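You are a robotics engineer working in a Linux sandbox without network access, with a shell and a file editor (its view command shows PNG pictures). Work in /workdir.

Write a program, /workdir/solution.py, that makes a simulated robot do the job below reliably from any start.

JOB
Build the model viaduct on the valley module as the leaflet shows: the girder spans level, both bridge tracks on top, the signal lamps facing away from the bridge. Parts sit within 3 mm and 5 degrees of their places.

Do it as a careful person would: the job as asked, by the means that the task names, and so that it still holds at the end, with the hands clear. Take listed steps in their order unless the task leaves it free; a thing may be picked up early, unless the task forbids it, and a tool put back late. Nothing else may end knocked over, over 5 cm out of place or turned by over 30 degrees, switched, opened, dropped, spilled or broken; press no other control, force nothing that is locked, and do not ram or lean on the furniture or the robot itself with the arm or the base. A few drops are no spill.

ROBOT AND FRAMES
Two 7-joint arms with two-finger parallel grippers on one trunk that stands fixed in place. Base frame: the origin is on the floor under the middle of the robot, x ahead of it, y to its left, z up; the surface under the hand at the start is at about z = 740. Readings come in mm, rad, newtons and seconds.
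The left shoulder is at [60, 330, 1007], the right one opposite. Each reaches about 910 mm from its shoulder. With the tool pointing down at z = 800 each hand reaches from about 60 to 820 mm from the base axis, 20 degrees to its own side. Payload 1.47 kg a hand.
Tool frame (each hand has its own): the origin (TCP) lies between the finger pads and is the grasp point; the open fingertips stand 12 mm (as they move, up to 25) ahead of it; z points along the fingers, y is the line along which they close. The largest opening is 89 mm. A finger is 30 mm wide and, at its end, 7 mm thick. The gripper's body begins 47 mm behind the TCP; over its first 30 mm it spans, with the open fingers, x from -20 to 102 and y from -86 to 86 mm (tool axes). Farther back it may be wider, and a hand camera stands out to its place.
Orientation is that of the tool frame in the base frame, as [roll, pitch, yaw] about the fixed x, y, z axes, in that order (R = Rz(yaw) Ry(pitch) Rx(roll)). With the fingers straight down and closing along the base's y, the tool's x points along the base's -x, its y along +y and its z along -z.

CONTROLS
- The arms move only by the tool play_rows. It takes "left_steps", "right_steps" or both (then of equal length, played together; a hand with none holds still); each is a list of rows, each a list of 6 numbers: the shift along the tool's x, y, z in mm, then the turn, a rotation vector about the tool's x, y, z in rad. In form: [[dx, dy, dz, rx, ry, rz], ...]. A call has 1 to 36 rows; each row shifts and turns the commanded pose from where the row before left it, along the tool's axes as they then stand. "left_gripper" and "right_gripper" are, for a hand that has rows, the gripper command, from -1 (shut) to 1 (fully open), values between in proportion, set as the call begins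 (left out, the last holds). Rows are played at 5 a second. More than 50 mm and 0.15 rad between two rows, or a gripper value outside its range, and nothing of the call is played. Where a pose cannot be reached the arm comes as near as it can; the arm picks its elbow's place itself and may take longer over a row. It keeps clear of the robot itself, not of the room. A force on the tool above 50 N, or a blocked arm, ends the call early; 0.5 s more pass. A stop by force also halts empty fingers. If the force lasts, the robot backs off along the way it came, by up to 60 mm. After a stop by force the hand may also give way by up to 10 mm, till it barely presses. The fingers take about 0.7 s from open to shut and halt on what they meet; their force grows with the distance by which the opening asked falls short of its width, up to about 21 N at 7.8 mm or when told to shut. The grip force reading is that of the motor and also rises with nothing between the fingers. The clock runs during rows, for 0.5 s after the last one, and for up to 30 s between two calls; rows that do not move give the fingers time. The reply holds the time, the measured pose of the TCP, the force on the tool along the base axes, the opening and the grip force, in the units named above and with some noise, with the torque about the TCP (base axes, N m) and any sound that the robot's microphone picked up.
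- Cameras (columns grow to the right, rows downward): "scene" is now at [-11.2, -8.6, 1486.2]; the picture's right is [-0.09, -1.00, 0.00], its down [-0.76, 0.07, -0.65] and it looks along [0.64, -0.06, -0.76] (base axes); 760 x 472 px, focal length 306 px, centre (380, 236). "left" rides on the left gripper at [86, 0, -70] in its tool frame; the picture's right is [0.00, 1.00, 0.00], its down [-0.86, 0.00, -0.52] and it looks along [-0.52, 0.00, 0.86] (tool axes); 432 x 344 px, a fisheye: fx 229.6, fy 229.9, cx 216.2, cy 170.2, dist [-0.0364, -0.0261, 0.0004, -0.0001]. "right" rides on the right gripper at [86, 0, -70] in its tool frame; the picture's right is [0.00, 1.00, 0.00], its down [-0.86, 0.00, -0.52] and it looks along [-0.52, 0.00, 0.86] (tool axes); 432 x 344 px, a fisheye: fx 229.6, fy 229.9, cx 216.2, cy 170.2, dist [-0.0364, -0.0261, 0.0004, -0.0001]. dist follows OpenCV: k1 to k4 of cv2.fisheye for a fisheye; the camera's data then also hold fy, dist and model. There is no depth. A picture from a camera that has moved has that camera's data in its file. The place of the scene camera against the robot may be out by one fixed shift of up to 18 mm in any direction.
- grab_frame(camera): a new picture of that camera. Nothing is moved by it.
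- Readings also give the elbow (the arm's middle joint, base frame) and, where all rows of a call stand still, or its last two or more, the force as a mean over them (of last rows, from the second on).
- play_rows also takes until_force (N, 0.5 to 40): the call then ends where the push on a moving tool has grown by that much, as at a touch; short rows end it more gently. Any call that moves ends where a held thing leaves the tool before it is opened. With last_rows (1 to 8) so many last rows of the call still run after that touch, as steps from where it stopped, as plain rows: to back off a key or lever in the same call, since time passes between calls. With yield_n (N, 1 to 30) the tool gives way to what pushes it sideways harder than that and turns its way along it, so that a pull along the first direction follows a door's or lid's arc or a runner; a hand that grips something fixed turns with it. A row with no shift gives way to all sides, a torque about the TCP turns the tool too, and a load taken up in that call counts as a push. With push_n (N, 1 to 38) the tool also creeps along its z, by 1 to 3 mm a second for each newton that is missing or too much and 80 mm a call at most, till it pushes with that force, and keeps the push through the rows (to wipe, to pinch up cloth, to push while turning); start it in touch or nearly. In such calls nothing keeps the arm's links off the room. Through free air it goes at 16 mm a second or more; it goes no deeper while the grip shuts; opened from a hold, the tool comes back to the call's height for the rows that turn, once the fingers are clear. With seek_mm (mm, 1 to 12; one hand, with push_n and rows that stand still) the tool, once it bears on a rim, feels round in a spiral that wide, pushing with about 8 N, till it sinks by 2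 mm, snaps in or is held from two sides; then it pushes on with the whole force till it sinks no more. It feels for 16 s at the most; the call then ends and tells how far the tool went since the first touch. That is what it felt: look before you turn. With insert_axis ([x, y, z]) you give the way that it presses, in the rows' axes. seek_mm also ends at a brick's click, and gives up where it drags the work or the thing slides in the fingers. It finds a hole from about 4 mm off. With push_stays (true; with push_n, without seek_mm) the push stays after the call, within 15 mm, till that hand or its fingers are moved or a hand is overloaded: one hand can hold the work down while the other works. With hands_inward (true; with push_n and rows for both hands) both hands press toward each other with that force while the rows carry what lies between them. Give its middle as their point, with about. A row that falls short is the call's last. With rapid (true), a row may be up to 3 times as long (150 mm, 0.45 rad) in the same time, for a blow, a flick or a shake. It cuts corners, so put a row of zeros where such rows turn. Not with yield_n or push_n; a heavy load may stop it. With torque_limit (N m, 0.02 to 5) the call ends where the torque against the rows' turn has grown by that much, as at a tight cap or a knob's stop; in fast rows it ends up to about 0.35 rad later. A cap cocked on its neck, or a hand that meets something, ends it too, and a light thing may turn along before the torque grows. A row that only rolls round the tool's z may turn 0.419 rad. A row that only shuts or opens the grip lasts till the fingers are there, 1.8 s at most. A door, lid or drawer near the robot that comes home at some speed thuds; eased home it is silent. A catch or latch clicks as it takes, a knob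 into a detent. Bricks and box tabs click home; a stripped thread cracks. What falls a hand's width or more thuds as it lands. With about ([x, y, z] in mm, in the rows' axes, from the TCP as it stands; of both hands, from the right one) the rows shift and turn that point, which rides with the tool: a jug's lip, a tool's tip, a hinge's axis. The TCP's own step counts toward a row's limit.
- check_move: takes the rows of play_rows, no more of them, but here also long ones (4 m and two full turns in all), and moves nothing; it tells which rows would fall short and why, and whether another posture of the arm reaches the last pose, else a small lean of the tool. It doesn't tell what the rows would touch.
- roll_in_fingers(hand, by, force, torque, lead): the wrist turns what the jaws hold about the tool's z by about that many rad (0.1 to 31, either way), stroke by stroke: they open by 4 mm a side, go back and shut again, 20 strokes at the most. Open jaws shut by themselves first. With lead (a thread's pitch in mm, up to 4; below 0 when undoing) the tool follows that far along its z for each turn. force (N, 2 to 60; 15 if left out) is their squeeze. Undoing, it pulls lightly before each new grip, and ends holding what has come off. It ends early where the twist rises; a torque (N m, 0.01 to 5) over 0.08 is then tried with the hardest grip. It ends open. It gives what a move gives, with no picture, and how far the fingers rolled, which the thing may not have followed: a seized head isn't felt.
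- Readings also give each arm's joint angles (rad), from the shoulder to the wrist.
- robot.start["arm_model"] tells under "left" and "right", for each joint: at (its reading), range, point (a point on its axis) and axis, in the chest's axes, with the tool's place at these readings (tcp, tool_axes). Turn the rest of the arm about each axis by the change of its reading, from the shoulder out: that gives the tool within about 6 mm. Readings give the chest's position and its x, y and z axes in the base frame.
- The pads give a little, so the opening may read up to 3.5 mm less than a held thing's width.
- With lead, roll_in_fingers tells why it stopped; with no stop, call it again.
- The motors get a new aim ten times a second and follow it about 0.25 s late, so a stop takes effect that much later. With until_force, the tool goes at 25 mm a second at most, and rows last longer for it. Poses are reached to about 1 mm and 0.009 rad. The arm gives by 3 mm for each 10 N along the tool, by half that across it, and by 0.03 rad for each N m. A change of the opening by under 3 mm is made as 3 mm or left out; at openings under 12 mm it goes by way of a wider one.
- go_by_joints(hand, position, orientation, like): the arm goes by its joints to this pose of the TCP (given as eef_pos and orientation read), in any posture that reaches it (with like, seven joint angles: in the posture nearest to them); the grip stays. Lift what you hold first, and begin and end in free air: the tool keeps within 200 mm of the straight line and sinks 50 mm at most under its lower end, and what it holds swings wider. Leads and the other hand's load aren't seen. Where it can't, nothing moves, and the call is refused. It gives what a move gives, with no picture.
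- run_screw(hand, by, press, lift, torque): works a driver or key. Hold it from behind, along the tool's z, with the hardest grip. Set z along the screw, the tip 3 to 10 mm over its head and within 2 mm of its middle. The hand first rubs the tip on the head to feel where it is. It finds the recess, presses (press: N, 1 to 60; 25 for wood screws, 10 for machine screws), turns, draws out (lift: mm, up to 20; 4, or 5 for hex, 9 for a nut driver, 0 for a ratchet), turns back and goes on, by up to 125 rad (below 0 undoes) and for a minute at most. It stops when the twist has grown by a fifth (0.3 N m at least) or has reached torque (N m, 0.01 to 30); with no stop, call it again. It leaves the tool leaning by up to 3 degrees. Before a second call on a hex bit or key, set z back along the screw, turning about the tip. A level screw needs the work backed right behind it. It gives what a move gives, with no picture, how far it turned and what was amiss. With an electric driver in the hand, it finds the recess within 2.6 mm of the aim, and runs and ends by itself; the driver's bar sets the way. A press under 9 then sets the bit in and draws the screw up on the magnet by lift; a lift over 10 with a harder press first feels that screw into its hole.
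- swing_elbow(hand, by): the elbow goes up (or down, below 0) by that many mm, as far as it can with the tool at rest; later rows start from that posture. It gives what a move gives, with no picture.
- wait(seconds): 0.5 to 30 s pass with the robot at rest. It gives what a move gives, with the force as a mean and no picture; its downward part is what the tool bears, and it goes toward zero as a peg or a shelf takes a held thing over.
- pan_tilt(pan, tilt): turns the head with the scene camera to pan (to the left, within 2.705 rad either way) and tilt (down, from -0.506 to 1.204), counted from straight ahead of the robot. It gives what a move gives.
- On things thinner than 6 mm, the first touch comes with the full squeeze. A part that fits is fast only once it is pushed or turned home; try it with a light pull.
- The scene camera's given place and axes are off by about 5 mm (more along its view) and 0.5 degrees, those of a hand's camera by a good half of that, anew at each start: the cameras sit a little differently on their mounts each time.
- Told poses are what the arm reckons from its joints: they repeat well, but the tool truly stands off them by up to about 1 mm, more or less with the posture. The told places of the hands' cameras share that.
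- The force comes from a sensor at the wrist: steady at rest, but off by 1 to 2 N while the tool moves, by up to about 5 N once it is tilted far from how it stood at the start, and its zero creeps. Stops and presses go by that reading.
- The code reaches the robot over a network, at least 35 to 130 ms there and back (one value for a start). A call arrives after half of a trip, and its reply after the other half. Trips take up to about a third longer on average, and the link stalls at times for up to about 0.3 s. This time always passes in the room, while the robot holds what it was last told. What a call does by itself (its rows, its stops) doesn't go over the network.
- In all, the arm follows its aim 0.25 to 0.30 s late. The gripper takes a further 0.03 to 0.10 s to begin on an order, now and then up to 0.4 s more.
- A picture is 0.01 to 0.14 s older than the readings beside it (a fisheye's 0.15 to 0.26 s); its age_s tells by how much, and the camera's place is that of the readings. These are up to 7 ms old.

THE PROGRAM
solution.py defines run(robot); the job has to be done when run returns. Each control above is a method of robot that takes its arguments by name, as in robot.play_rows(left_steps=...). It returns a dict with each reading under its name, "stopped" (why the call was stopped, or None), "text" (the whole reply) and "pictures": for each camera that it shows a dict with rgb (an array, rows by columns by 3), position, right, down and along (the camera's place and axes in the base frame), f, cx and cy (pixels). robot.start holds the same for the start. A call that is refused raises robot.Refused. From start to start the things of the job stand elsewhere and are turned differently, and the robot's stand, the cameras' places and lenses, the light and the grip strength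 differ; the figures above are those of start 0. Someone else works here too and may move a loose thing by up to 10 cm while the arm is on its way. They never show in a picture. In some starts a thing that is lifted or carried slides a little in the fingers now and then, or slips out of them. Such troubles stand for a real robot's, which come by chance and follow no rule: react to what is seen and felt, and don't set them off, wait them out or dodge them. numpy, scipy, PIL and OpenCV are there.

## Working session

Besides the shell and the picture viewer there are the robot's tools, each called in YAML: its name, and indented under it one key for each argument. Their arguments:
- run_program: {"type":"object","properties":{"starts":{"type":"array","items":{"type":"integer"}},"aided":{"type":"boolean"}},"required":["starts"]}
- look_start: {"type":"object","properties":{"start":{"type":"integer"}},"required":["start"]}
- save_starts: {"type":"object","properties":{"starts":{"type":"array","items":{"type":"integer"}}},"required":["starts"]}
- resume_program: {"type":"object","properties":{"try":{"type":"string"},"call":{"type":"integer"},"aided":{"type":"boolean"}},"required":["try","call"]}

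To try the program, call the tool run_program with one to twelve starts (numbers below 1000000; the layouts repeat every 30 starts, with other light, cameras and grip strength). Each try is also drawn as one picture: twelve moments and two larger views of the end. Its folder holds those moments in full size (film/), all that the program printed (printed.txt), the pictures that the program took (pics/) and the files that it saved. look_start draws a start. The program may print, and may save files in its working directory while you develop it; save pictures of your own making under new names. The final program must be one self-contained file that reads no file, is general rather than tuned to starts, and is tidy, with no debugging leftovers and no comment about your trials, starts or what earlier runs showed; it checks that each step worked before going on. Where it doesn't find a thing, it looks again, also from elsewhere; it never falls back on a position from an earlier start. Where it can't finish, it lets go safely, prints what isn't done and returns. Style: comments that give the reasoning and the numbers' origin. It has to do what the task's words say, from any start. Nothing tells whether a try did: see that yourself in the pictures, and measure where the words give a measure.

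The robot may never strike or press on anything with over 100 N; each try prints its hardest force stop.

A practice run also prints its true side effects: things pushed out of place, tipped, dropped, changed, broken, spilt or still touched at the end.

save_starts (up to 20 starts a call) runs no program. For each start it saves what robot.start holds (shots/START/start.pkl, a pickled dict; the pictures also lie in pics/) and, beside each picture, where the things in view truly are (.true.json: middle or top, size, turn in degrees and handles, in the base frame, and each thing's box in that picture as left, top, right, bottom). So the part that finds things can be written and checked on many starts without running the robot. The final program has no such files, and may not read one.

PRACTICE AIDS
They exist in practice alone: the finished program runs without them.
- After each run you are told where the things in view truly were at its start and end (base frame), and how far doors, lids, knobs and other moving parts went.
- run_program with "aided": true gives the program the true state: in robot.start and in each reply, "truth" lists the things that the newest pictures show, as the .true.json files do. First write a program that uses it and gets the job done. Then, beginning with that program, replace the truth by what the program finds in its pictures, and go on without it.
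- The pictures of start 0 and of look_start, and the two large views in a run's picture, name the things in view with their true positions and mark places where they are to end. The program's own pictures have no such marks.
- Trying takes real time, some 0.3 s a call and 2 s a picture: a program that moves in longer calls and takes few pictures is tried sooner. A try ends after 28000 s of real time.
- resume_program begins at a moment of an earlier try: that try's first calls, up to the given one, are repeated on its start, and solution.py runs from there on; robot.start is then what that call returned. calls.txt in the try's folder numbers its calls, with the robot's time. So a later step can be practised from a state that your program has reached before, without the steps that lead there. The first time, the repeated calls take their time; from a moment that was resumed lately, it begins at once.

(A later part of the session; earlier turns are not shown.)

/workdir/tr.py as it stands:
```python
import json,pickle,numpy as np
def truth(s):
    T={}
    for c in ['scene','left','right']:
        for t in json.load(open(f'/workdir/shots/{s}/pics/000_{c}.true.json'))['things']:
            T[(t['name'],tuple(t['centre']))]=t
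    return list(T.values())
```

```bash
cd /workdir; python3 - <<'E'
from tr import *
import collections
for s in range(30):
    for t in truth(s):
        if 'size' not in t or any(k not in ('name','centre','size','yaw','tilt','foot_top_z','box') for k in t): print(s,t)
R=collections.defaultdict(list)
for s in range(30):
    T=truth(s)
    v=[t for t in T if t['name']=='valley module']
    if not v: 
        print(s,[ (t['name'],t['centre']) for t in T]); continue
    c=np.array(v[0]['centre'][:2])
    for t in T:
        if 'yaw' in t: R[t['name']].append((*(np.array(t['centre'][:2])-c).astype(int).tolist(),int(t['yaw'])))
for k,v in R.items(): print(k,len(v),sorted(v,key=lambda a:a[1]))
E
```

```text
3 {'name': 'green lead', 'centre': [364.0, -519.0, 743.0], 'corners': [[294.0, -539.0, 742.0], [455.0, -548.0, 746.0], [455.0, -490.0, 746.0], [295.0, -500.0, 742.0]], 'top_z': 746.0, 'box': [67, 51, 118, 136]}
8 {'name': 'green lead', 'centre': [364.0, -519.0, 743.0], 'corners': [[294.0, -539.0, 742.0], [455.0, -548.0, 746.0], [455.0, -490.0, 746.0], [295.0, -500.0, 742.0]], 'top_z': 746.0, 'box': [32, 39, 91, 135]}
13 {'name': 'green lead', 'centre': [314.0, -519.0, 743.0], 'corners': [[244.0, -539.0, 742.0], [405.0, -548.0, 746.0], [405.0, -490.0, 746.0], [245.0, -500.0, 742.0]], 'top_z': 746.0, 'box': [53, -9, 132, 102]}
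16 {'name': 'green lead', 'centre': [364.0, -569.0, 743.0], 'corners': [[294.0, -589.0, 742.0], [455.0, -598.0, 746.0], [455.0, -540.0, 746.0], [295.0, -550.0, 742.0]], 'top_z': 746.0, 'box': [54, 27, 116, 127]}
17 {'name': 'green lead', 'centre': [314.0, -569.0, 743.0], 'corners': [[244.0, -589.0, 742.0], [405.0, -598.0, 746.0], [405.0, -540.0, 746.0], [245.0, -550.0, 742.0]], 'top_z': 746.0, 'box': [52, -7, 129, 101]}
21 {'name': 'green lead', 'centre': [314.0, -519.0, 743.0], 'corners': [[244.0, -539.0, 742.0], [405.0, -548.0, 746.0], [405.0, -490.0, 746.0], [245.0, -500.0, 742.0]], 'top_z': 746.0, 'box': [53, 23, 115, 119]}
22 {'name': 'green lead', 'centre': [364.0, -619.0, 743.0], 'corners': [[294.0, -639.0, 742.0], [455.0, -648.0, 746.0], [455.0, -590.0, 746.0], [295.0, -600.0, 742.0]], 'top_z': 746.0, 'box': [97, 16, 160, 120]}
27 {'name': 'green lead', 'centre': [364.0, -519.0, 743.0], 'corners': [[294.0, -539.0, 742.0], [455.0, -548.0, 746.0], [455.0, -490.0, 746.0], [295.0, -500.0, 742.0]], 'top_z': 746.0, 'box': [75, 51, 125, 135]}
13 [('short stone pier', [535.0, -304.0, 774.0]), ('tall stone pier', [477.0, 209.0, 790.0]), ('medium stone pier', [544.0, 237.0, 782.0]), ('stone abutment', [663.0, 226.0, 770.0]), ('bridge track', [418.0, 57.0, 745.0]), ('track signal', [404.0, 200.0, 781.0]), ('stone abutment', [498.0, -231.0, 770.0]), ('bridge track', [430.0, -144.0, 745.0]), ('track signal', [503.0, -353.0, 781.0]), ('girder span', [481.0, 127.0, 750.0]), ('girder span', [496.0, 9.0, 750.0]), ('girder span', [508.0, -127.0, 750.0]), ('girder span', [443.0, -379.0, 750.0]), ('green plug', [428.0, -490.0, 746.0]), ('green plug', [428.0, -548.0, 746.0]), ('green lead', [314.0, -519.0, 743.0])]
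16 [('short stone pier', [522.0, -241.0, 774.0]), ('tall stone pier', [712.0, 296.0, 790.0]), ('medium stone pier', [532.0, 103.0, 782.0]), ('stone abutment', [644.0, 189.0, 770.0]), ('bridge track', [474.0, 28.0, 745.0]), ('track signal', [590.0, 170.0, 781.0]), ('stone abutment', [485.0, -442.0, 770.0]), ('bridge track', [466.0, -179.0, 745.0]), ('track signal', [495.0, -307.0, 781.0]), ('girder span', [531.0, 189.0, 750.0]), ('girder span', [559.0, -15.0, 750.0]), ('girder span', [564.0, -131.0, 750.0]), ('girder span', [647.0, -398.0, 750.0]), ('green plug', [478.0, -540.0, 746.0]), ('green lead', [364.0, -569.0, 743.0]), ('green plug', [478.0, -598.0, 746.0])]
17 [('short stone pier', [425.0, -384.0, 774.0]), ('tall stone pier', [567.0, 191.0, 790.0]), ('medium stone pier', [665.0, 187.0, 782.0]), ('stone abutment', [444.0, 264.0, 770.0]), ('bridge track', [409.0, 5.0, 745.0]), ('track signal', [509.0, 171.0, 781.0]), ('stone abutment', [713.0, -376.0, 770.0]), ('bridge track', [416.0, -205.0, 745.0]), ('track signal', [496.0, -384.0, 781.0]), ('girder span', [470.0, 75.0, 750.0]), ('girder span', [510.0, -40.0, 750.0]), ('girder span', [484.0, -184.0, 750.0]), ('girder span', [645.0, -414.0, 750.0]), ('green plug', [428.0, -540.0, 746.0]), ('green plug', [428.0, -598.0, 746.0]), ('green lead', [314.0, -569.0, 743.0])]
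22 [('short stone pier', [662.0, -422.0, 774.0]), ('tall stone pier', [507.0, 144.0, 790.0]), ('medium stone pier', [650.0, 194.0, 782.0]), ('stone abutment', [566.0, 142.0, 770.0]), ('bridge track', [458.0, -42.0, 745.0]), ('track signal', [511.0, 47.0, 781.0]), ('stone abutment', [592.0, -438.0, 770.0]), ('bridge track', [477.0, -237.0, 745.0]), ('track signal', [457.0, -352.0, 781.0]), ('girder span', [559.0, 43.0, 750.0]), ('girder span', [518.0, -79.0, 750.0]), ('girder span', [543.0, -264.0, 750.0]), ('girder span', [492.0, -463.0, 750.0]), ('green plug', [478.0, -590.0, 746.0]), ('green lead', [364.0, -619.0, 743.0]), ('green plug', [478.0, -648.0, 746.0])]
short stone pier 26 [(-161, -346, -88), (-150, -345, 49), (-98, -345, 72), (-66, -341, -76), (-27, -335, -65), (-119, -326, -35), (-171, -321, -57), (-20, -307, -177), (-158, -306, 138), (-45, -302, -7), (-61, -300, 27), (93, -298, 101), (119, -292, -37), (3, -291, 98), (-164, -286, -82), (13, -284, -74), (-1, -282, -54), (-5, -278, 44), (54, -278, 73), (131, -275, -7), (27, -267, 74), (-5, -264, 5), (-47, -259, 82), (-107, -203, 38), (-97, -154, -102), (-101, -140, -125)]
tall stone pier 26 [(-105, 211, 159), (-102, 231, -133), (-84, 241, 15), (90, 255, -88), (-90, 255, 13), (-53, 268, 168), (30, 270, -99), (-73, 273, -101), (41, 277, -80), (128, 281, 58), (-118, 282, 116), (64, 284, -123), (-179, 288, 39), (-130, 291, -10), (139, 292, -117), (53, 295, -12), (-80, 296, -132), (151, 302, -146), (-141, 304, -44), (132, 314, 146), (-130, 318, 66), (-153, 318, 11), (-101, 334, 150), (-115, 340, -159), (-15, 341, -148), (64, 358, -15)]
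medium stone pier 26 [(-98, 232, 102), (-29, 257, -96), (166, 261, 34), (92, 262, 158), (-16, 274, -1), (19, 274, -48), (-27, 275, -67), (96, 281, 4), (79, 286, 103), (-54, 288, 25), (-25, 299, -149), (-31, 304, -89), (48, 306, -112), (101, 308, 100), (138, 309, -19), (95, 316, -81), (8, 316, 45), (124, 325, -95), (-85, 328, 151), (125, 340, -94), (-50, 346, 140), (6, 363, -58), (119, 371, -174), (36, 372, 34), (-29, 378, -124), (44, 386, -96)]
stone abutment 52 [(28, -385, 120), (-122, -350, -44), (-169, -349, 16), (5, -336, -64), (-158, -329, 64), (-62, -322, -128), (-170, -321, 83), (-174, -314, -90), (55, -308, 35), (63, -292, -24), (-170, -292, 164), (30, -292, 167), (138, -287, -30), (-183, -286, 59), (-55, -285, 178), (156, -285, -127), (-152, -284, -51), (-56, -282, -155), (-11, -279, -86), (-135, -278, -79), (66, -270, 93), (-88, -269, 25), (-85, -262, 84), (-87, -247, 140), (-107, -233, -177), (-85, -209, 173), (-89, -14, -38), (-102, 181, -21), (-106, 196, -170), (-111, 222, 96), (-110, 236, 134), (120, 261, 125), (50, 261, -76), (63, 264, 88), (14, 273, 176), (-186, 286, -174), (-171, 288, 58), (-57, 293, 123), (-158, 293, -46), (-167, 294, -146), (-134, 300, -145), (-11, 310, 132), (-58, 311, 146), (65, 314, -172), (-184, 322, -28), (133, 334, 81), (-160, 340, 97), (-60, 343, -90), (-61, 347, -35), (81, 361, -138), (97, 390, 168), (80, 419, -118)]
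bridge track 52 [(-165, -129, -89), (-180, -127, -95), (-179, -126, -93), (-185, -126, -87), (-161, -123, -92), (-152, -118, -90), (-178, -116, -82), (-140, -110, 101), (-169, -109, -98), (-174, -108, -74), (-166, -107, -99), (-157, -106, -95), (-161, -104, -90), (-172, -104, -84), (-165, -103, -99), (-163, -101, -88), (-173, -101, -84), (-166, -100, -91), (-160, -99, -92), (-155, -93, -99), (-181, -90, -86), (-160, -90, -89), (-176, -90, -92), (-171, -88, -88), (-172, -84, -96), (-172, -72, 89), (-152, 88, -90), (-145, 89, -88), (-177, 89, -85), (-164, 90, -90), (-175, 90, -84), (-173, 92, -92), (-178, 92, -87), (-167, 95, -100), (-158, 98, -83), (-154, 98, -92), (-160, 100, -95), (-179, 100, -88), (-188, 103, -89), (-170, 104, -90), (-178, 105, 91), (-179, 108, -93), (-162, 110, -98), (-159, 112, -82), (-176, 113, -87), (-141, 115, -90), (-186, 117, -90), (-162, 118, -99), (-170, 118, -89), (-184, 119, -94), (-182, 120, 75), (-155, 121, -92)]
track signal 52 [(-36, -325, -167), (-47, -320, -173), (-96, -307, 163), (-103, -305, 170), (-92, -299, 180), (-143, -297, -169), (-94, -290, -170), (-73, -285, 166), (-172, -285, 172), (-91, -277, -155), (-115, -271, -169), (-163, -262, 144), (-177, -261, 154), (-118, -257, -154), (-163, -256, 170), (-185, -256, -156), (-144, -249, 166), (-180, -246, -152), (-165, -240, 173), (-169, -236, 175), (-191, -236, -154), (-188, -227, -168), (-100, -207, -145), (-76, -197, -152), (-94, -142, -172), (-86, -137, -167), (-130, 124, 150), (-75, 145, -177), (-102, 153, -156), (-192, 171, 178), (-96, 187, -156), (-96, 205, 171), (-138, 216, 172), (-82, 227, -161), (-121, 228, 171), (-182, 239, -161), (-134, 240, -162), (-141, 246, -143), (-167, 248, 172), (-162, 249, -165), (-85, 252, 160), (-192, 253, 177), (-141, 257, -164), (-127, 258, 174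), (-144, 266, 147), (-79, 278, -171), (-85, 284, 144), (-110, 289, 161), (-81, 303, 162), (-106, 304, 155), (-88, 307, -159), (-129, 313, -167)]
girder span 104 [(85, -377, 119), (-45, -355, 176), (-102, -339, -163), (44, -335, -56), (-121, -333, -134), (-74, -328, 67), (-60, -327, 168), (63, -324, 70), (52, -324, 62), (-170, -323, 78), (-150, -321, -99), (-54, -316, -126), (106, -315, -43), (-49, -314, 9), (-135, -314, 45), (-137, -314, 132), (-164, -311, -78), (-29, -310, -35), (-161, -309, -75), (113, -304, -141), (-71, -292, 72), (88, -291, 43), (44, -289, -9), (-110, -277, 180), (-107, -265, -106), (-85, -263, -97), (-96, -235, -70), (-88, -194, -93), (-100, -193, -87), (-102, -189, -116), (-103, -186, -88), (-97, -172, -108), (-86, -164, 84), (-107, -160, -93), (-97, -133, -91), (-90, -133, -83), (-95, -119, -78), (-93, -115, 72), (-89, -109, -91), (-127, -101, -89), (-82, -100, -86), (-100, -100, -97), (-105, -100, -96), (-95, -76, -105), (-92, -66, -95), (-101, -62, -72), (-108, -60, -87), (-112, -57, 92), (-84, -57, -93), (-98, -49, -93), (-98, -41, -78), (-96, -35, -97), (-107, -21, 103), (-100, -3, -79), (-93, 34, -74), (-93, 40, -90), (-98, 47, -97), (-100, 52, -86), (-102, 57, -91), (-97, 58, -89), (-86, 59, 97), (-100, 60, -90), (-108, 61, -73), (-96, 61, 72), (-93, 63, -88), (-102, 70, -96), (-104, 73, -91), (-92, 75, -96), (-97, 83, -89), (-89, 87, -87), (-133, 98, -97), (-91, 101, -97), (-109, 108, 70), (-128, 108, -90), (-98, 123, -106), (-103, 129, 82), (-118, 167, -95), (-88, 169, -90), (-96, 170, -96), (-96, 178, -93), (-91, 178, -83), (-98, 187, -92), (-93, 187, -85), (-117, 205, -85), (-88, 228, -78), (-27, 280, 13), (-58, 285, -140), (-94, 296, 168), (34, 302, -26), (-20, 308, 153), (-125, 310, -134), (-115, 317, -82), (-118, 320, -61), (-98, 320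, -17), (97, 335, 162), (-75, 340, 25), (131, 344, -26), (-66, 345, -160), (113, 350, 47), (125, 363, 170), (9, 367, -176), (84, 368, -99), (4, 380, 4), (96, 381, -127)]
valley module 26 [(0, 0, -90), (0, 0, -90), (0, 0, -90), (0, 0, -90), (0, 0, -90), (0, 0, -90), (0, 0, -90), (0, 0, -90), (0, 0, -90), (0, 0, -90), (0, 0, -90), (0, 0, -90), (0, 0, -90), (0, 0, -90), (0, 0, -90), (0, 0, -90), (0, 0, -90), (0, 0, -90), (0, 0, -90), (0, 0, -90), (0, 0, -90), (0, 0, -90), (0, 0, -90), (0, 0, -90), (0, 0, -90), (0, 0, -90)]
viaduct leaflet 11 [(135, 0, -90), (135, 0, -90), (135, 0, -90), (135, 0, -90), (135, 0, -90), (135, 0, -90), (135, 0, -90), (135, 0, -90), (135, 0, -90), (135, 0, -90), (135, 0, -90)]
green plug 16 [(-169, -508, -90), (-169, -450, -90), (-169, -450, -90), (-169, -450, -90), (-169, -450, -90), (-169, -450, -90), (-169, -450, -90), (-169, -450, -90), (-169, -450, -90), (-169, -450, -90), (-169, -450, -90), (-169, -450, -90), (-169, -450, -90), (-169, -450, -90), (-169, -450, -90), (-169, -450, -90)]
wheelset 17 [(-117, 414, -90), (-117, 414, -90), (-117, 414, -90), (-117, 414, -90), (-117, 414, -90), (-117, 414, -90), (-117, 414, -90), (-117, 414, -90), (-117, 414, -90), (-117, 414, -90), (-117, 414, -90), (-117, 415, -90), (-117, 415, -90), (-117, 458, -90), (-117, 458, -90), (-117, 458, -90), (-117, 458, -90)]
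```

```bash
cd /workdir; cat > lib0.py <<'E'
import numpy as np, pickle
from scipy.spatial.transform import Rotation as Rot
DOWN = np.diag([-1.0, 1.0, -1.0])
def Rz(a): return Rot.from_euler('z', a, degrees=True).as_matrix()
def Ry(a): return Rot.from_euler('y', a, degrees=True).as_matrix()
def Rx(a): return Rot.from_euler('x', a, degrees=True).as_matrix()
class B:
    def __init__(s, robot):
        s.r = robot; s.last = robot.start; s.log = []
    def pose(s, h):
        return np.array(s.last[h+'_eef_pos'], float), Rot.from_euler('xyz', s.last[h+'_orientation']).as_matrix()
    def rows(s, h, p1, R1, step=45, turn=0.14):
        p0, R0 = s.pose(h)
        rv = Rot.from_matrix(R0.T @ R1).as_rotvec()
        n = int(max(1, np.ceil(np.linalg.norm(p1-p0)/step), np.ceil(np.linalg.norm(rv)/turn)))
        out = []
        for i in range(n):
            Ri = R0 @ Rot.from_rotvec(rv*i/n).as_matrix()
            out.append([*(Ri.T @ (p1-p0)/n), *(rv/n)])
        return [[float(x) for x in r] for r in out]
    def move(s, h, p, R, grip=None, step=45, **k):
        rows = s.rows(h, np.array(p, float), R, step)
        if grip is not None: k[h+'_gripper'] = grip
        for i in range(0, len(rows), 36):
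            s.last = s.r.play_rows(**{h+'_steps': rows[i:i+36]}, **k)
        q, Q = s.pose(h)
        print('move', h, np.round(p, 1), 'err', np.round(q-p, 1), np.round(Rot.from_matrix(Q@R.T).as_rotvec(), 3), s.last['stopped'], list(s.last.get('pictures', {})), s.last['clock'], s.last[h+'_joint angles'])
        return s.last
    def shot(s, cam, tag=''):
        r = s.r.grab_frame(camera=cam)
        s.log.append((tag, cam, r))
        return r
    def save(s, name='log.pkl'):
        pickle.dump(s.log, open(name, 'wb'))
E
cat lib0.py > solution.py; cat >> solution.py <<'E'
CAM = np.array([86., 0, -70]); AL = np.array([-0.5166, 0, 0.8562])
def look(b, h, target, dist, yaw=0, tilt=0, tag=''):
    R = Rz(yaw) @ Ry(-tilt) @ DOWN
    p = np.array(target, float) - R @ (CAM + AL*dist)
    b.move(h, p, R)
    b.r.wait(seconds=0.5)
    return b.shot(h, tag)
def run(robot):
    b = B(robot)
    b.move('right', [400, -450, 1100], DOWN)
    b.move('left', [400, 400, 1100], DOWN)
    r = b.shot('scene', 'all'); print(r['text']); print(r.keys())
    for y in [110, 10]:
        look(b, 'left', [770, y, 960], 200, 0, 30, 'leaf')
        look(b, 'left', [750, y, 870], 200, 0, 25, 'leaf')
    b.move('left', [500, 50, 1000], DOWN)
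    for y in [160, 110, 40, -40]:
        b.move('left', [640, y, 910], DOWN); robot.wait(seconds=0.5); b.shot('left', 'mod')
    b.move('left', [450, 300, 1050], DOWN)
    for y in [-90, -190]:
        look(b, 'right', [770, y, 960], 200, 0, 30, 'leaf')
        look(b, 'right', [750, y, 870], 200, 0, 25, 'leaf')
    b.move('right', [500, -150, 1000], DOWN)
    for y in [-240, -190, -120]:
        b.move('right', [640, y, 910], DOWN); robot.wait(seconds=0.5); b.shot('right', 'mod')
    b.move('right', [450, -300, 1050], DOWN)
    b.save()
E
```

```text
(no output)
```

run_program:
  starts: [0]
  aided: true

```text
start 0: the program ran to its end; ended at 53 s after 52 calls; force stops 0; side effects: none; picture: runs/004_start0/film.png
truly, at the start (base frame, mm): short stone pier middle [586.0, -340.0, 774.0], turned 27.0 degrees; tall stone pier middle [542.0, 171.0, 790.0], turned 159.0 degrees; medium stone pier middle [785.0, 269.0, 782.0], turned -19.0 degrees; stone abutment middle [480.0, 254.0, 770.0], turned -146.0 degrees; bridge track middle [483.0, 50.0, 745.0], turned -90.0 degrees; track signal middle [559.0, 267.0, 781.0], turned -159.0 degrees; stone abutment middle [785.0, -327.0, 770.0], turned -30.0 degrees; bridge track middle [482.0, -143.0, 745.0], turned -99.0 degrees; track signal middle [547.0, -247.0, 781.0], turned -145.0 degrees; girder span middle [656.0, 327.0, 750.0], turned -176.0 degrees; girder span middle [556.0, 61.0, 750.0], turned -97.0 degrees; girder span middle [483.0, -351.0, 750.0], turned -78.0 degrees; girder span middle [710.0, -364.0, 750.0], turned 70.0 degrees; valley module middle [647.0, -40.0, 808.0], turned -90.0 degrees; viaduct leaflet middle [782.0, -40.0, 885.0], turned -90.0 degrees; green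 plug middle [478.0, -490.0, 746.0], turned -90.0 degrees
truly, at the end (base frame, mm): short stone pier middle [586.0, -340.0, 774.0], turned 27.0 degrees; tall stone pier middle [542.0, 171.0, 790.0], turned 159.0 degrees; medium stone pier middle [785.0, 269.0, 782.0], turned -19.0 degrees; stone abutment middle [480.0, 254.0, 770.0], turned -146.0 degrees; bridge track middle [483.0, 50.0, 745.0], turned -90.0 degrees; track signal middle [559.0, 267.0, 781.0], turned -159.0 degrees; stone abutment middle [785.0, -327.0, 770.0], turned -30.0 degrees; bridge track middle [482.0, -143.0, 745.0], turned -99.0 degrees; track signal middle [547.0, -247.0, 781.0], turned -145.0 degrees; girder span middle [656.0, 327.0, 750.0], turned -176.0 degrees; girder span middle [556.0, 61.0, 750.0], turned -97.0 degrees; girder span middle [483.0, -351.0, 750.0], turned -78.0 degrees; girder span middle [710.0, -364.0, 750.0], turned 70.0 degrees; wheelset middle [530.0, 374.0, 754.0], turned -90.0 degrees; wheelset middle [530.0, 418.0, 754.0], turned -90.0 degrees; wheelset middle [530.0, 461.0, 754.0], turned -90.0 degrees
, -0.009, 0.733, -2.768]
move left [691.5 110.  954.4] err [ 0.4 -0.1 -0.9] [ 0.001 -0.004 -0.003] None [] 10.3 [0.724, 0.447, -0.415, 1.686, 0.03, 0.63, -2.784]
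move left [ 704.4   10.  1039. ] err [ 0.3 -0.3  0.1] [-0.002  0.004  0.002] None [] 12.8 [0.843, 0.564, -0.454, 1.302, -0.012, 0.859, -2.623]
move left [691.5  10.  954.4] err [ 0.1  0.5 -0. ] [ 0.    -0.005  0.002] None [] 15.2 [0.819, 0.6, -0.398, 1.443, 0.003, 0.749, -2.615]
move left [ 500   50 1000] err [ 0.1 -0.7  0.5] [ 0.002 -0.004 -0.004] None [] 18.0 [0.894, 0.162, -0.353, 1.756, 0.058, 1.23, -2.618]
move left [640 160 910] err [-0.7 -0.3 -0.1] [ 0.002  0.009 -0.004] None [] 19.6 [0.611, 0.543, -0.421, 1.513, 0.234, 1.145, -3.002]
move left [640 110 910] err [ 0.1  0.8 -1.2] [-0.004 -0.002  0.002] None [] 22.1 [0.644, 0.59, -0.384, 1.436, 0.232, 1.157, -2.915]
move left [640  40 910] err [0.  0.5 0. ] [ 0.004 -0.002 -0.   ] None [] 24.4 [0.709, 0.707, -0.377, 1.243, 0.253, 1.237, -2.808]
move left [640 -40 910] err [ 0.3 -0.2  0.9] [ 0.004 -0.003  0.002] None [] 26.7 [0.717, 0.911, -0.316, 0.876, 0.248, 1.384, -2.669]
move left [ 450  300 1050] err [ 0.2  1.  -1.1] [-0.006  0.005 -0.003] None [] 30.5 [0.73, -0.356, -0.557, 2.103, -0.183, 1.351, -2.902]
move right [ 704.4  -90.  1039. ] err [-1.5  1.2 -1.1] [-0.001  0.001  0.001] None [] 33.5 [2.761, -0.639, -2.028, 1.475, -0.99, 1.026, -2.232]
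move right [691.5 -90.  954.4] err [ 0.5 -0.8 -0.7] [-0.003 -0.002  0.002] None [] 35.9 [2.772, -0.709, -2.094, 1.573, -1.018, 0.955, -2.18]
move right [ 704.4 -190.  1039. ] err [ 0.4 -0.7  0.2] [0.005 0.004 0.001] None [] 38.5 [2.436, -0.56, -1.934, 1.639, -0.89, 0.906, -2.393]
move right [ 691.5 -190.   954.4] err [-0.1  1.2 -0. ] [-0.001 -0.002 -0.002] None [] 40.7 [2.478, -0.628, -2.021, 1.74, -0.958, 0.843, -2.316]
move right [ 500 -150 1000] err [ 0.7 -1.3 -0.2] [-0.004 -0.008  0.   ] None [] 43.5 [2.056, -0.435, -1.466, 1.932, -0.459, 1.283, -2.403]
move right [ 640 -240  910] err [-1.7  0.7 -0.9] [-0.002  0.012 -0.001] None [] 45.2 [2.482, -0.763, -2.016, 1.573, -0.707, 1.278, -2.564]
move right [ 640 -190  910] err [0.3 0.  0.4] [ 0.004  0.002 -0.001] None [] 47.5 [2.587, -0.794, -2.018, 1.525, -0.73, 1.29, -2.482]
move right [ 640 -120  910] err [-0.3  0.4 -0.4] [-0.004 -0.005  0.007] None [] 49.8 [2.777, -0.834, -2.063, 1.422, -0.745, 1.319, -2.393]
move right [ 450 -300 1050] err [-1.1  0.6 -0.9] [ 0.002 -0.007 -0.004] None [] 53.0 [1.379, -0.681, -0.967, 2.086, -0.548, 1.494, -2.56]
```

```bash
cd /workdir; ls runs/004_start0 runs/004_start0/pics | head -100; head -50 runs/004_start0/printed.txt; head -20 runs/004_start0/calls.txt
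```

```text
runs/004_start0:
calls.txt
film
film.png
log.pkl
pics
printed.txt
solution.py

runs/004_start0/pics:
000_left.json
000_left.png
000_right.json
000_right.png
000_scene.json
000_scene.png
003_scene.json
003_scene.png
006_left.json
006_left.png
010_left.json
010_left.png
013_left.json
013_left.png
017_left.json
017_left.png
021_left.json
021_left.png
025_left.json
025_left.png
028_left.json
028_left.png
032_left.json
032_left.png
037_right.json
037_right.png
040_right.json
040_right.png
044_right.json
044_right.png
047_right.json
047_right.png
052_right.json
052_right.png
055_right.json
055_right.png
059_right.json
059_right.png
move right [ 400 -450 1100] err [ 0.5 -0.6  0.5] [0.005 0.    0.001] None [] 1.6 [1.131, -0.895, -0.876, 1.983, -0.654, 1.777, -2.812]
move left [ 400  400 1100] err [-0.3  0.4 -0.3] [-0.002  0.    -0.003] None [] 3.8 [0.562, -0.543, -0.555, 2.072, -0.274, 1.545, -3.065]
taken
dict_keys(['stopped', 'text', 'taken', 'truth', 'pictures'])
move left [ 704.4  110.  1039. ] err [0.7 1.2 0.9] [0.001 0.002 0.004] None [] 7.3 [0.77, 0.387, -0.48, 1.569, -0.009, 0.733, -2.768]
move left [691.5 110.  954.4] err [ 0.4 -0.1 -0.9] [ 0.001 -0.004 -0.003] None [] 10.3 [0.724, 0.447, -0.415, 1.686, 0.03, 0.63, -2.784]
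move left [ 704.4   10.  1039. ] err [ 0.3 -0.3  0.1] [-0.002  0.004  0.002] None [] 12.8 [0.843, 0.564, -0.454, 1.302, -0.012, 0.859, -2.623]
move left [691.5  10.  954.4] err [ 0.1  0.5 -0. ] [ 0.    -0.005  0.002] None [] 15.2 [0.819, 0.6, -0.398, 1.443, 0.003, 0.749, -2.615]
move left [ 500   50 1000] err [ 0.1 -0.7  0.5] [ 0.002 -0.004 -0.004] None [] 18.0 [0.894, 0.162, -0.353, 1.756, 0.058, 1.23, -2.618]
move left [640 160 910] err [-0.7 -0.3 -0.1] [ 0.002  0.009 -0.004] None [] 19.6 [0.611, 0.543, -0.421, 1.513, 0.234, 1.145, -3.002]
move left [640 110 910] err [ 0.1  0.8 -1.2] [-0.004 -0.002  0.002] None [] 22.1 [0.644, 0.59, -0.384, 1.436, 0.232, 1.157, -2.915]
move left [640  40 910] err [0.  0.5 0. ] [ 0.004 -0.002 -0.   ] None [] 24.4 [0.709, 0.707, -0.377, 1.243, 0.253, 1.237, -2.808]
move left [640 -40 910] err [ 0.3 -0.2  0.9] [ 0.004 -0.003  0.002] None [] 26.7 [0.717, 0.911, -0.316, 0.876, 0.248, 1.384, -2.669]
move left [ 450  300 1050] err [ 0.2  1.  -1.1] [-0.006  0.005 -0.003] None [] 30.5 [0.73, -0.356, -0.557, 2.103, -0.183, 1.351, -2.902]
move right [ 704.4  -90.  1039. ] err [-1.5  1.2 -1.1] [-0.001  0.001  0.001] None [] 33.5 [2.761, -0.639, -2.028, 1.475, -0.99, 1.026, -2.232]
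move right [691.5 -90.  954.4] err [ 0.5 -0.8 -0.7] [-0.003 -0.002  0.002] None [] 35.9 [2.772, -0.709, -2.094, 1.573, -1.018, 0.955, -2.18]
move right [ 704.4 -190.  1039. ] err [ 0.4 -0.7  0.2] [0.005 0.004 0.001] None [] 38.5 [2.436, -0.56, -1.934, 1.639, -0.89, 0.906, -2.393]
move right [ 691.5 -190.   954.4] err [-0.1  1.2 -0. ] [-0.001 -0.002 -0.002] None [] 40.7 [2.478, -0.628, -2.021, 1.74, -0.958, 0.843, -2.316]
move right [ 500 -150 1000] err [ 0.7 -1.3 -0.2] [-0.004 -0.008  0.   ] None [] 43.5 [2.056, -0.435, -1.466, 1.932, -0.459, 1.283, -2.403]
move right [ 640 -240  910] err [-1.7  0.7 -0.9] [-0.002  0.012 -0.001] None [] 45.2 [2.482, -0.763, -2.016, 1.573, -0.707, 1.278, -2.564]
move right [ 640 -190  910] err [0.3 0.  0.4] [ 0.004  0.002 -0.001] None [] 47.5 [2.587, -0.794, -2.018, 1.525, -0.73, 1.29, -2.482]
move right [ 640 -120  910] err [-0.3  0.4 -0.4] [-0.004 -0.005  0.007] None [] 49.8 [2.777, -0.834, -2.063, 1.422, -0.745, 1.319, -2.393]
move right [ 450 -300 1050] err [-1.1  0.6 -0.9] [ 0.002 -0.007 -0.004] None [] 53.0 [1.379, -0.681, -0.967, 2.086, -0.548, 1.494, -2.56]
1 1.6 s play_rows
2 3.8 s play_rows
3 3.9 s grab_frame
4 7.3 s play_rows
5 8.4 s wait
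6 8.5 s grab_frame
7 10.3 s play_rows
8 11.4 s wait
9 11.5 s grab_frame
10 12.8 s play_rows
11 13.9 s wait
12 14.0 s grab_frame
13 15.2 s play_rows
14 16.3 s wait
15 16.4 s grab_frame
16 18.0 s play_rows
17 19.6 s play_rows
18 20.7 s wait
19 20.8 s grab_frame
20 22.1 s play_rows
```

View /workdir/runs/004_start0/film.png

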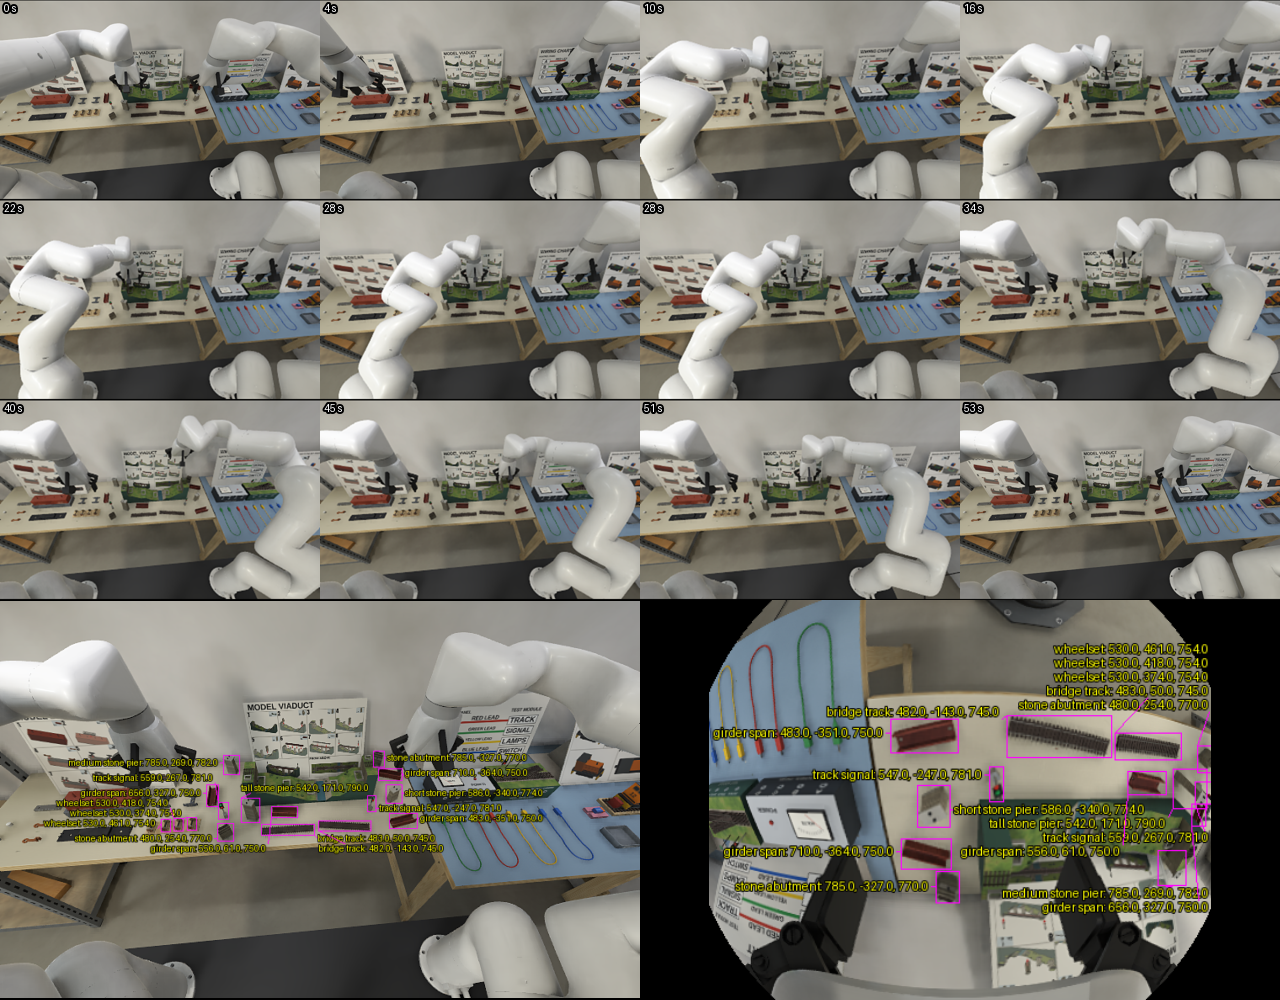

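```bash
cd /workdir; cat > vz.py <<'E'
import numpy as np, cv2, json, pickle, glob
def load(run, name):
    p = json.load(open(f'{run}/pics/{name}.json'))
    p = {k:(np.array(v) if isinstance(v,list) else v) for k,v in p.items()}
    p['rgb'] = cv2.imread(f'{run}/pics/{name}.png')[...,::-1].copy()
    return p
def proj(p, X):
    X = np.asarray(X,float) - p['position']
    x,y,z = X@p['right'], X@p['down'], X@p['along']
    if p.get('model')=='fisheye':
        r = np.hypot(x,y)+1e-12; t = np.arctan2(r,z); k=p['dist']; t2=t*t
        d = t*(1+t2*(k[0]+t2*(k[1]+t2*(k[2]+t2*k[3]))))/r
        return np.stack([p['cx']+p['f']*x*d, p['cy']+p['fy']*y*d],-1)
    return np.stack([p['cx']+p['f']*x/z, p['cy']+p['f']*y/z],-1)
def ray(p, uv):
    uv=np.asarray(uv,float)
    x=(uv[...,0]-p['cx'])/p['f']; y=(uv[...,1]-p['cy'])/p.get('fy',p['f'])
    if p.get('model')=='fisheye':
        d=np.hypot(x,y)+1e-12; t=d.copy(); k=p['dist']
        for i in range(20):
            t2=t*t; t=d/(1+t2*(k[0]+t2*(k[1]+t2*(k[2]+t2*k[3]))))
        s=np.sin(t)/d; v=np.stack([x*s,y*s,np.cos(t)],-1)
    else: v=np.stack([x,y,np.ones_like(x)],-1)
    v=v@np.array([p['right'],p['down'],p['along']])
    return v/np.linalg.norm(v,axis=-1,keepdims=True)
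def plane(p, o, u, v, w, h, s):
    a,b = np.meshgrid((np.arange(int(w*s))+.5)/s,(np.arange(int(h*s))+.5)/s)
    X = np.array(o,float)+a[...,None]*np.array(u)+b[...,None]*np.array(v)
    uv = proj(p,X).astype(np.float32)
    return cv2.remap(p['rgb'],uv[...,0],uv[...,1],cv2.INTER_CUBIC)
def save(n, a): cv2.imwrite('/workdir/v/'+n+'.png', np.ascontiguousarray(a[...,::-1]))
def big(p, s=3, box=None):
    a=p['rgb']
    if p.get('model')=='fisheye': a=a[::-1,::-1]
    if box: a=a[box[1]:box[3],box[0]:box[2]]
    return cv2.resize(a,None,fx=s,fy=s,interpolation=cv2.INTER_CUBIC)
def tile(ims, n):
    h=max(i.shape[0] for i in ims); w=max(i.shape[1] for i in ims)
    out=np.zeros((h*((len(ims)+n-1)//n),w*n,3),np.uint8)
    for k,i in enumerate(ims): out[k//n*h:k//n*h+i.shape[0],k%n*w:k%n*w+i.shape[1]]=i
    return out
E
python3 - <<'E'
from vz import *
r='runs/004_start0'
save('a',tile([big(load(r,n),2,(60,40,372,300)) for n in ['006_left','013_left','037_right','044_right']],2))
save('b',tile([big(load(r,n),2,(60,40,372,300)) for n in ['010_left','017_left','040_right','047_right']],2))
save('c',big(load(r,'003_scene'),4,(220,90,540,310)))
E
```

```text
(no output)
```

View /workdir/v/a.png

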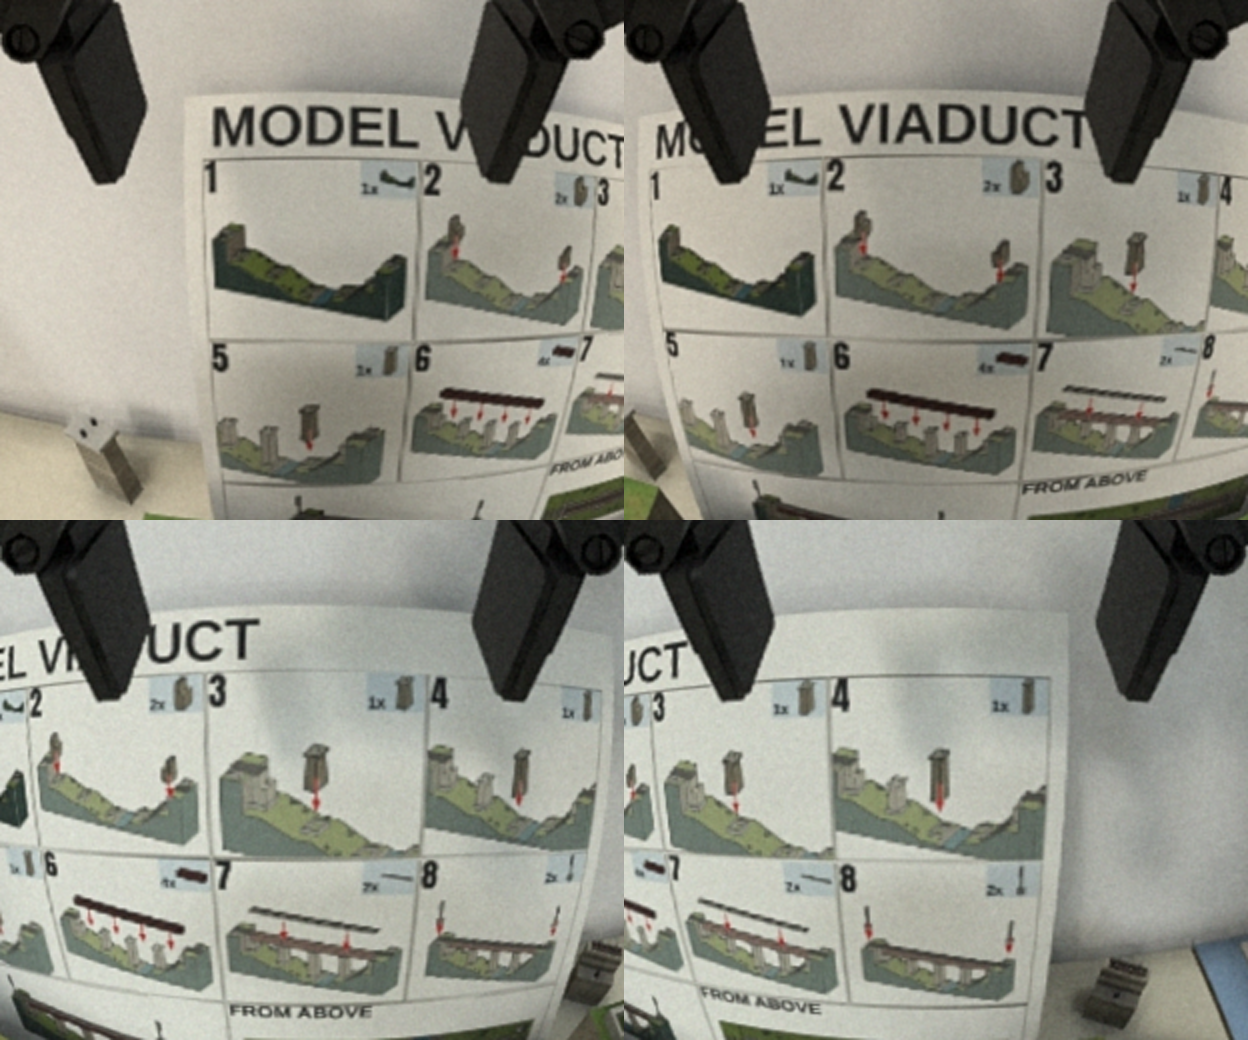

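View /workdir/v/b.png

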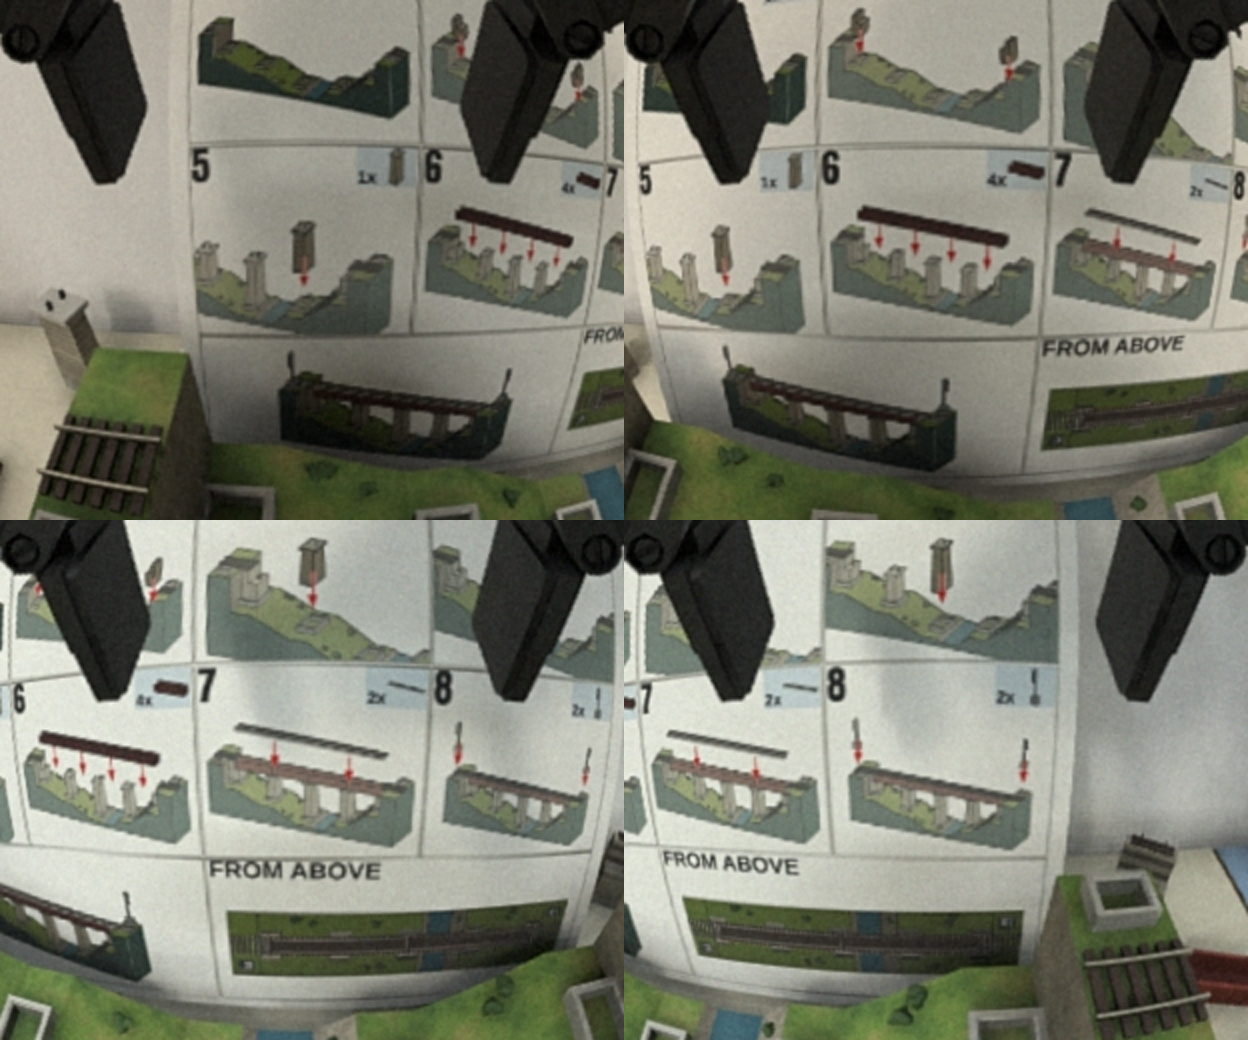

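View /workdir/v/c.png

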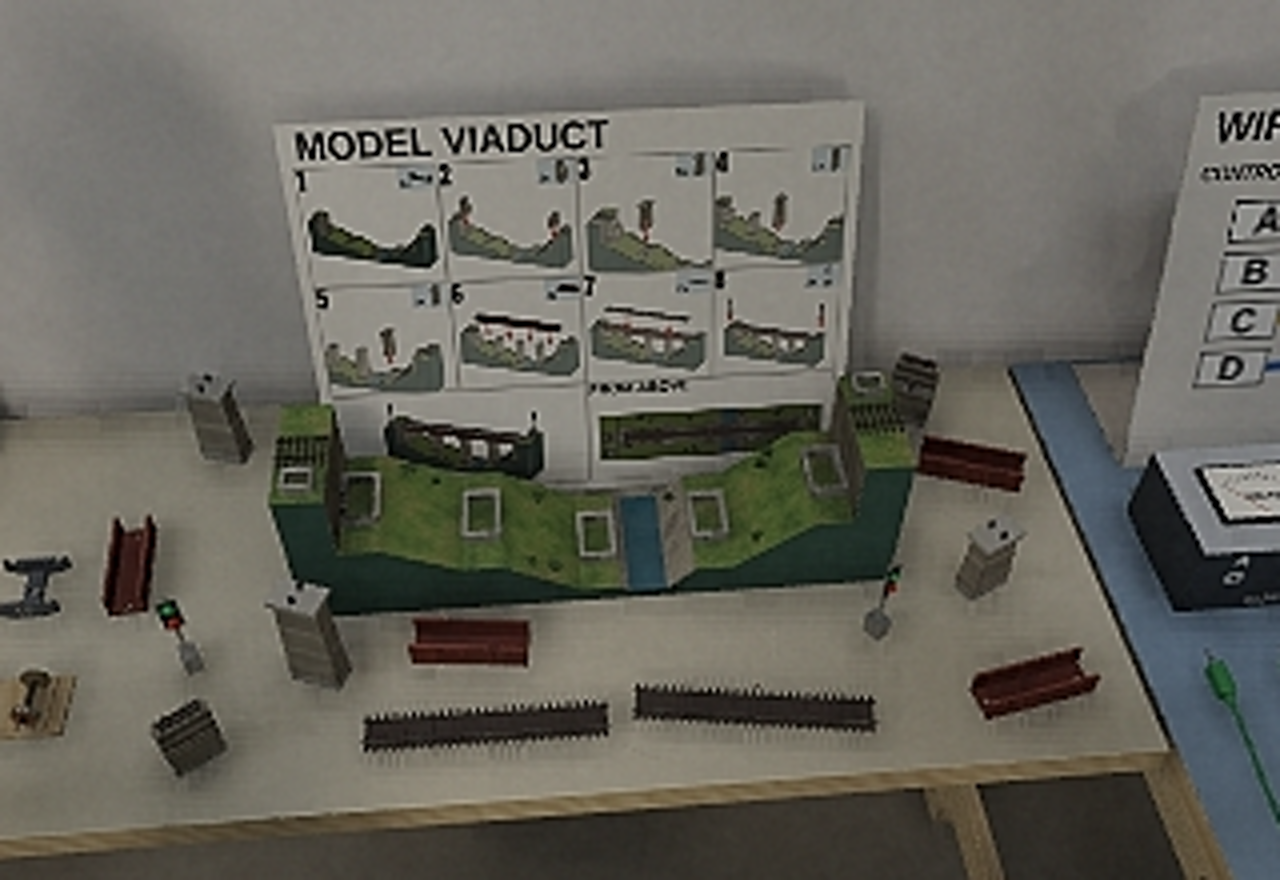

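```bash
cd /workdir; python3 - <<'E'
from vz import *
from tr import truth
r='runs/004_start0'
save('a',tile([big(load(r,n),2,(60,40,372,344)) for n in ['021_left','028_left','032_left','052_right']],2))
ims=[]
for s in range(30):
    p=pickle.load(open(f'shots/{s}/start.pkl','rb'))['pictures']['scene']
    T=truth(s); v=[t for t in T if t['name']=='valley module']
    c=v[0]['centre'] if v else np.array([t for t in T if t['name']=='green plug' ][0]['centre'])+[169,450,0]
    im=plane(p,[c[0]+260,c[1]+260,780],[0,-1,0],[-1,0,0],520,340,0.6)
    cv2.putText(im,str(s),(5,20),0,0.7,(255,255,0),2)
    ims.append(im)
save('b',tile(ims,5))
E
```

```text
(no output)
```

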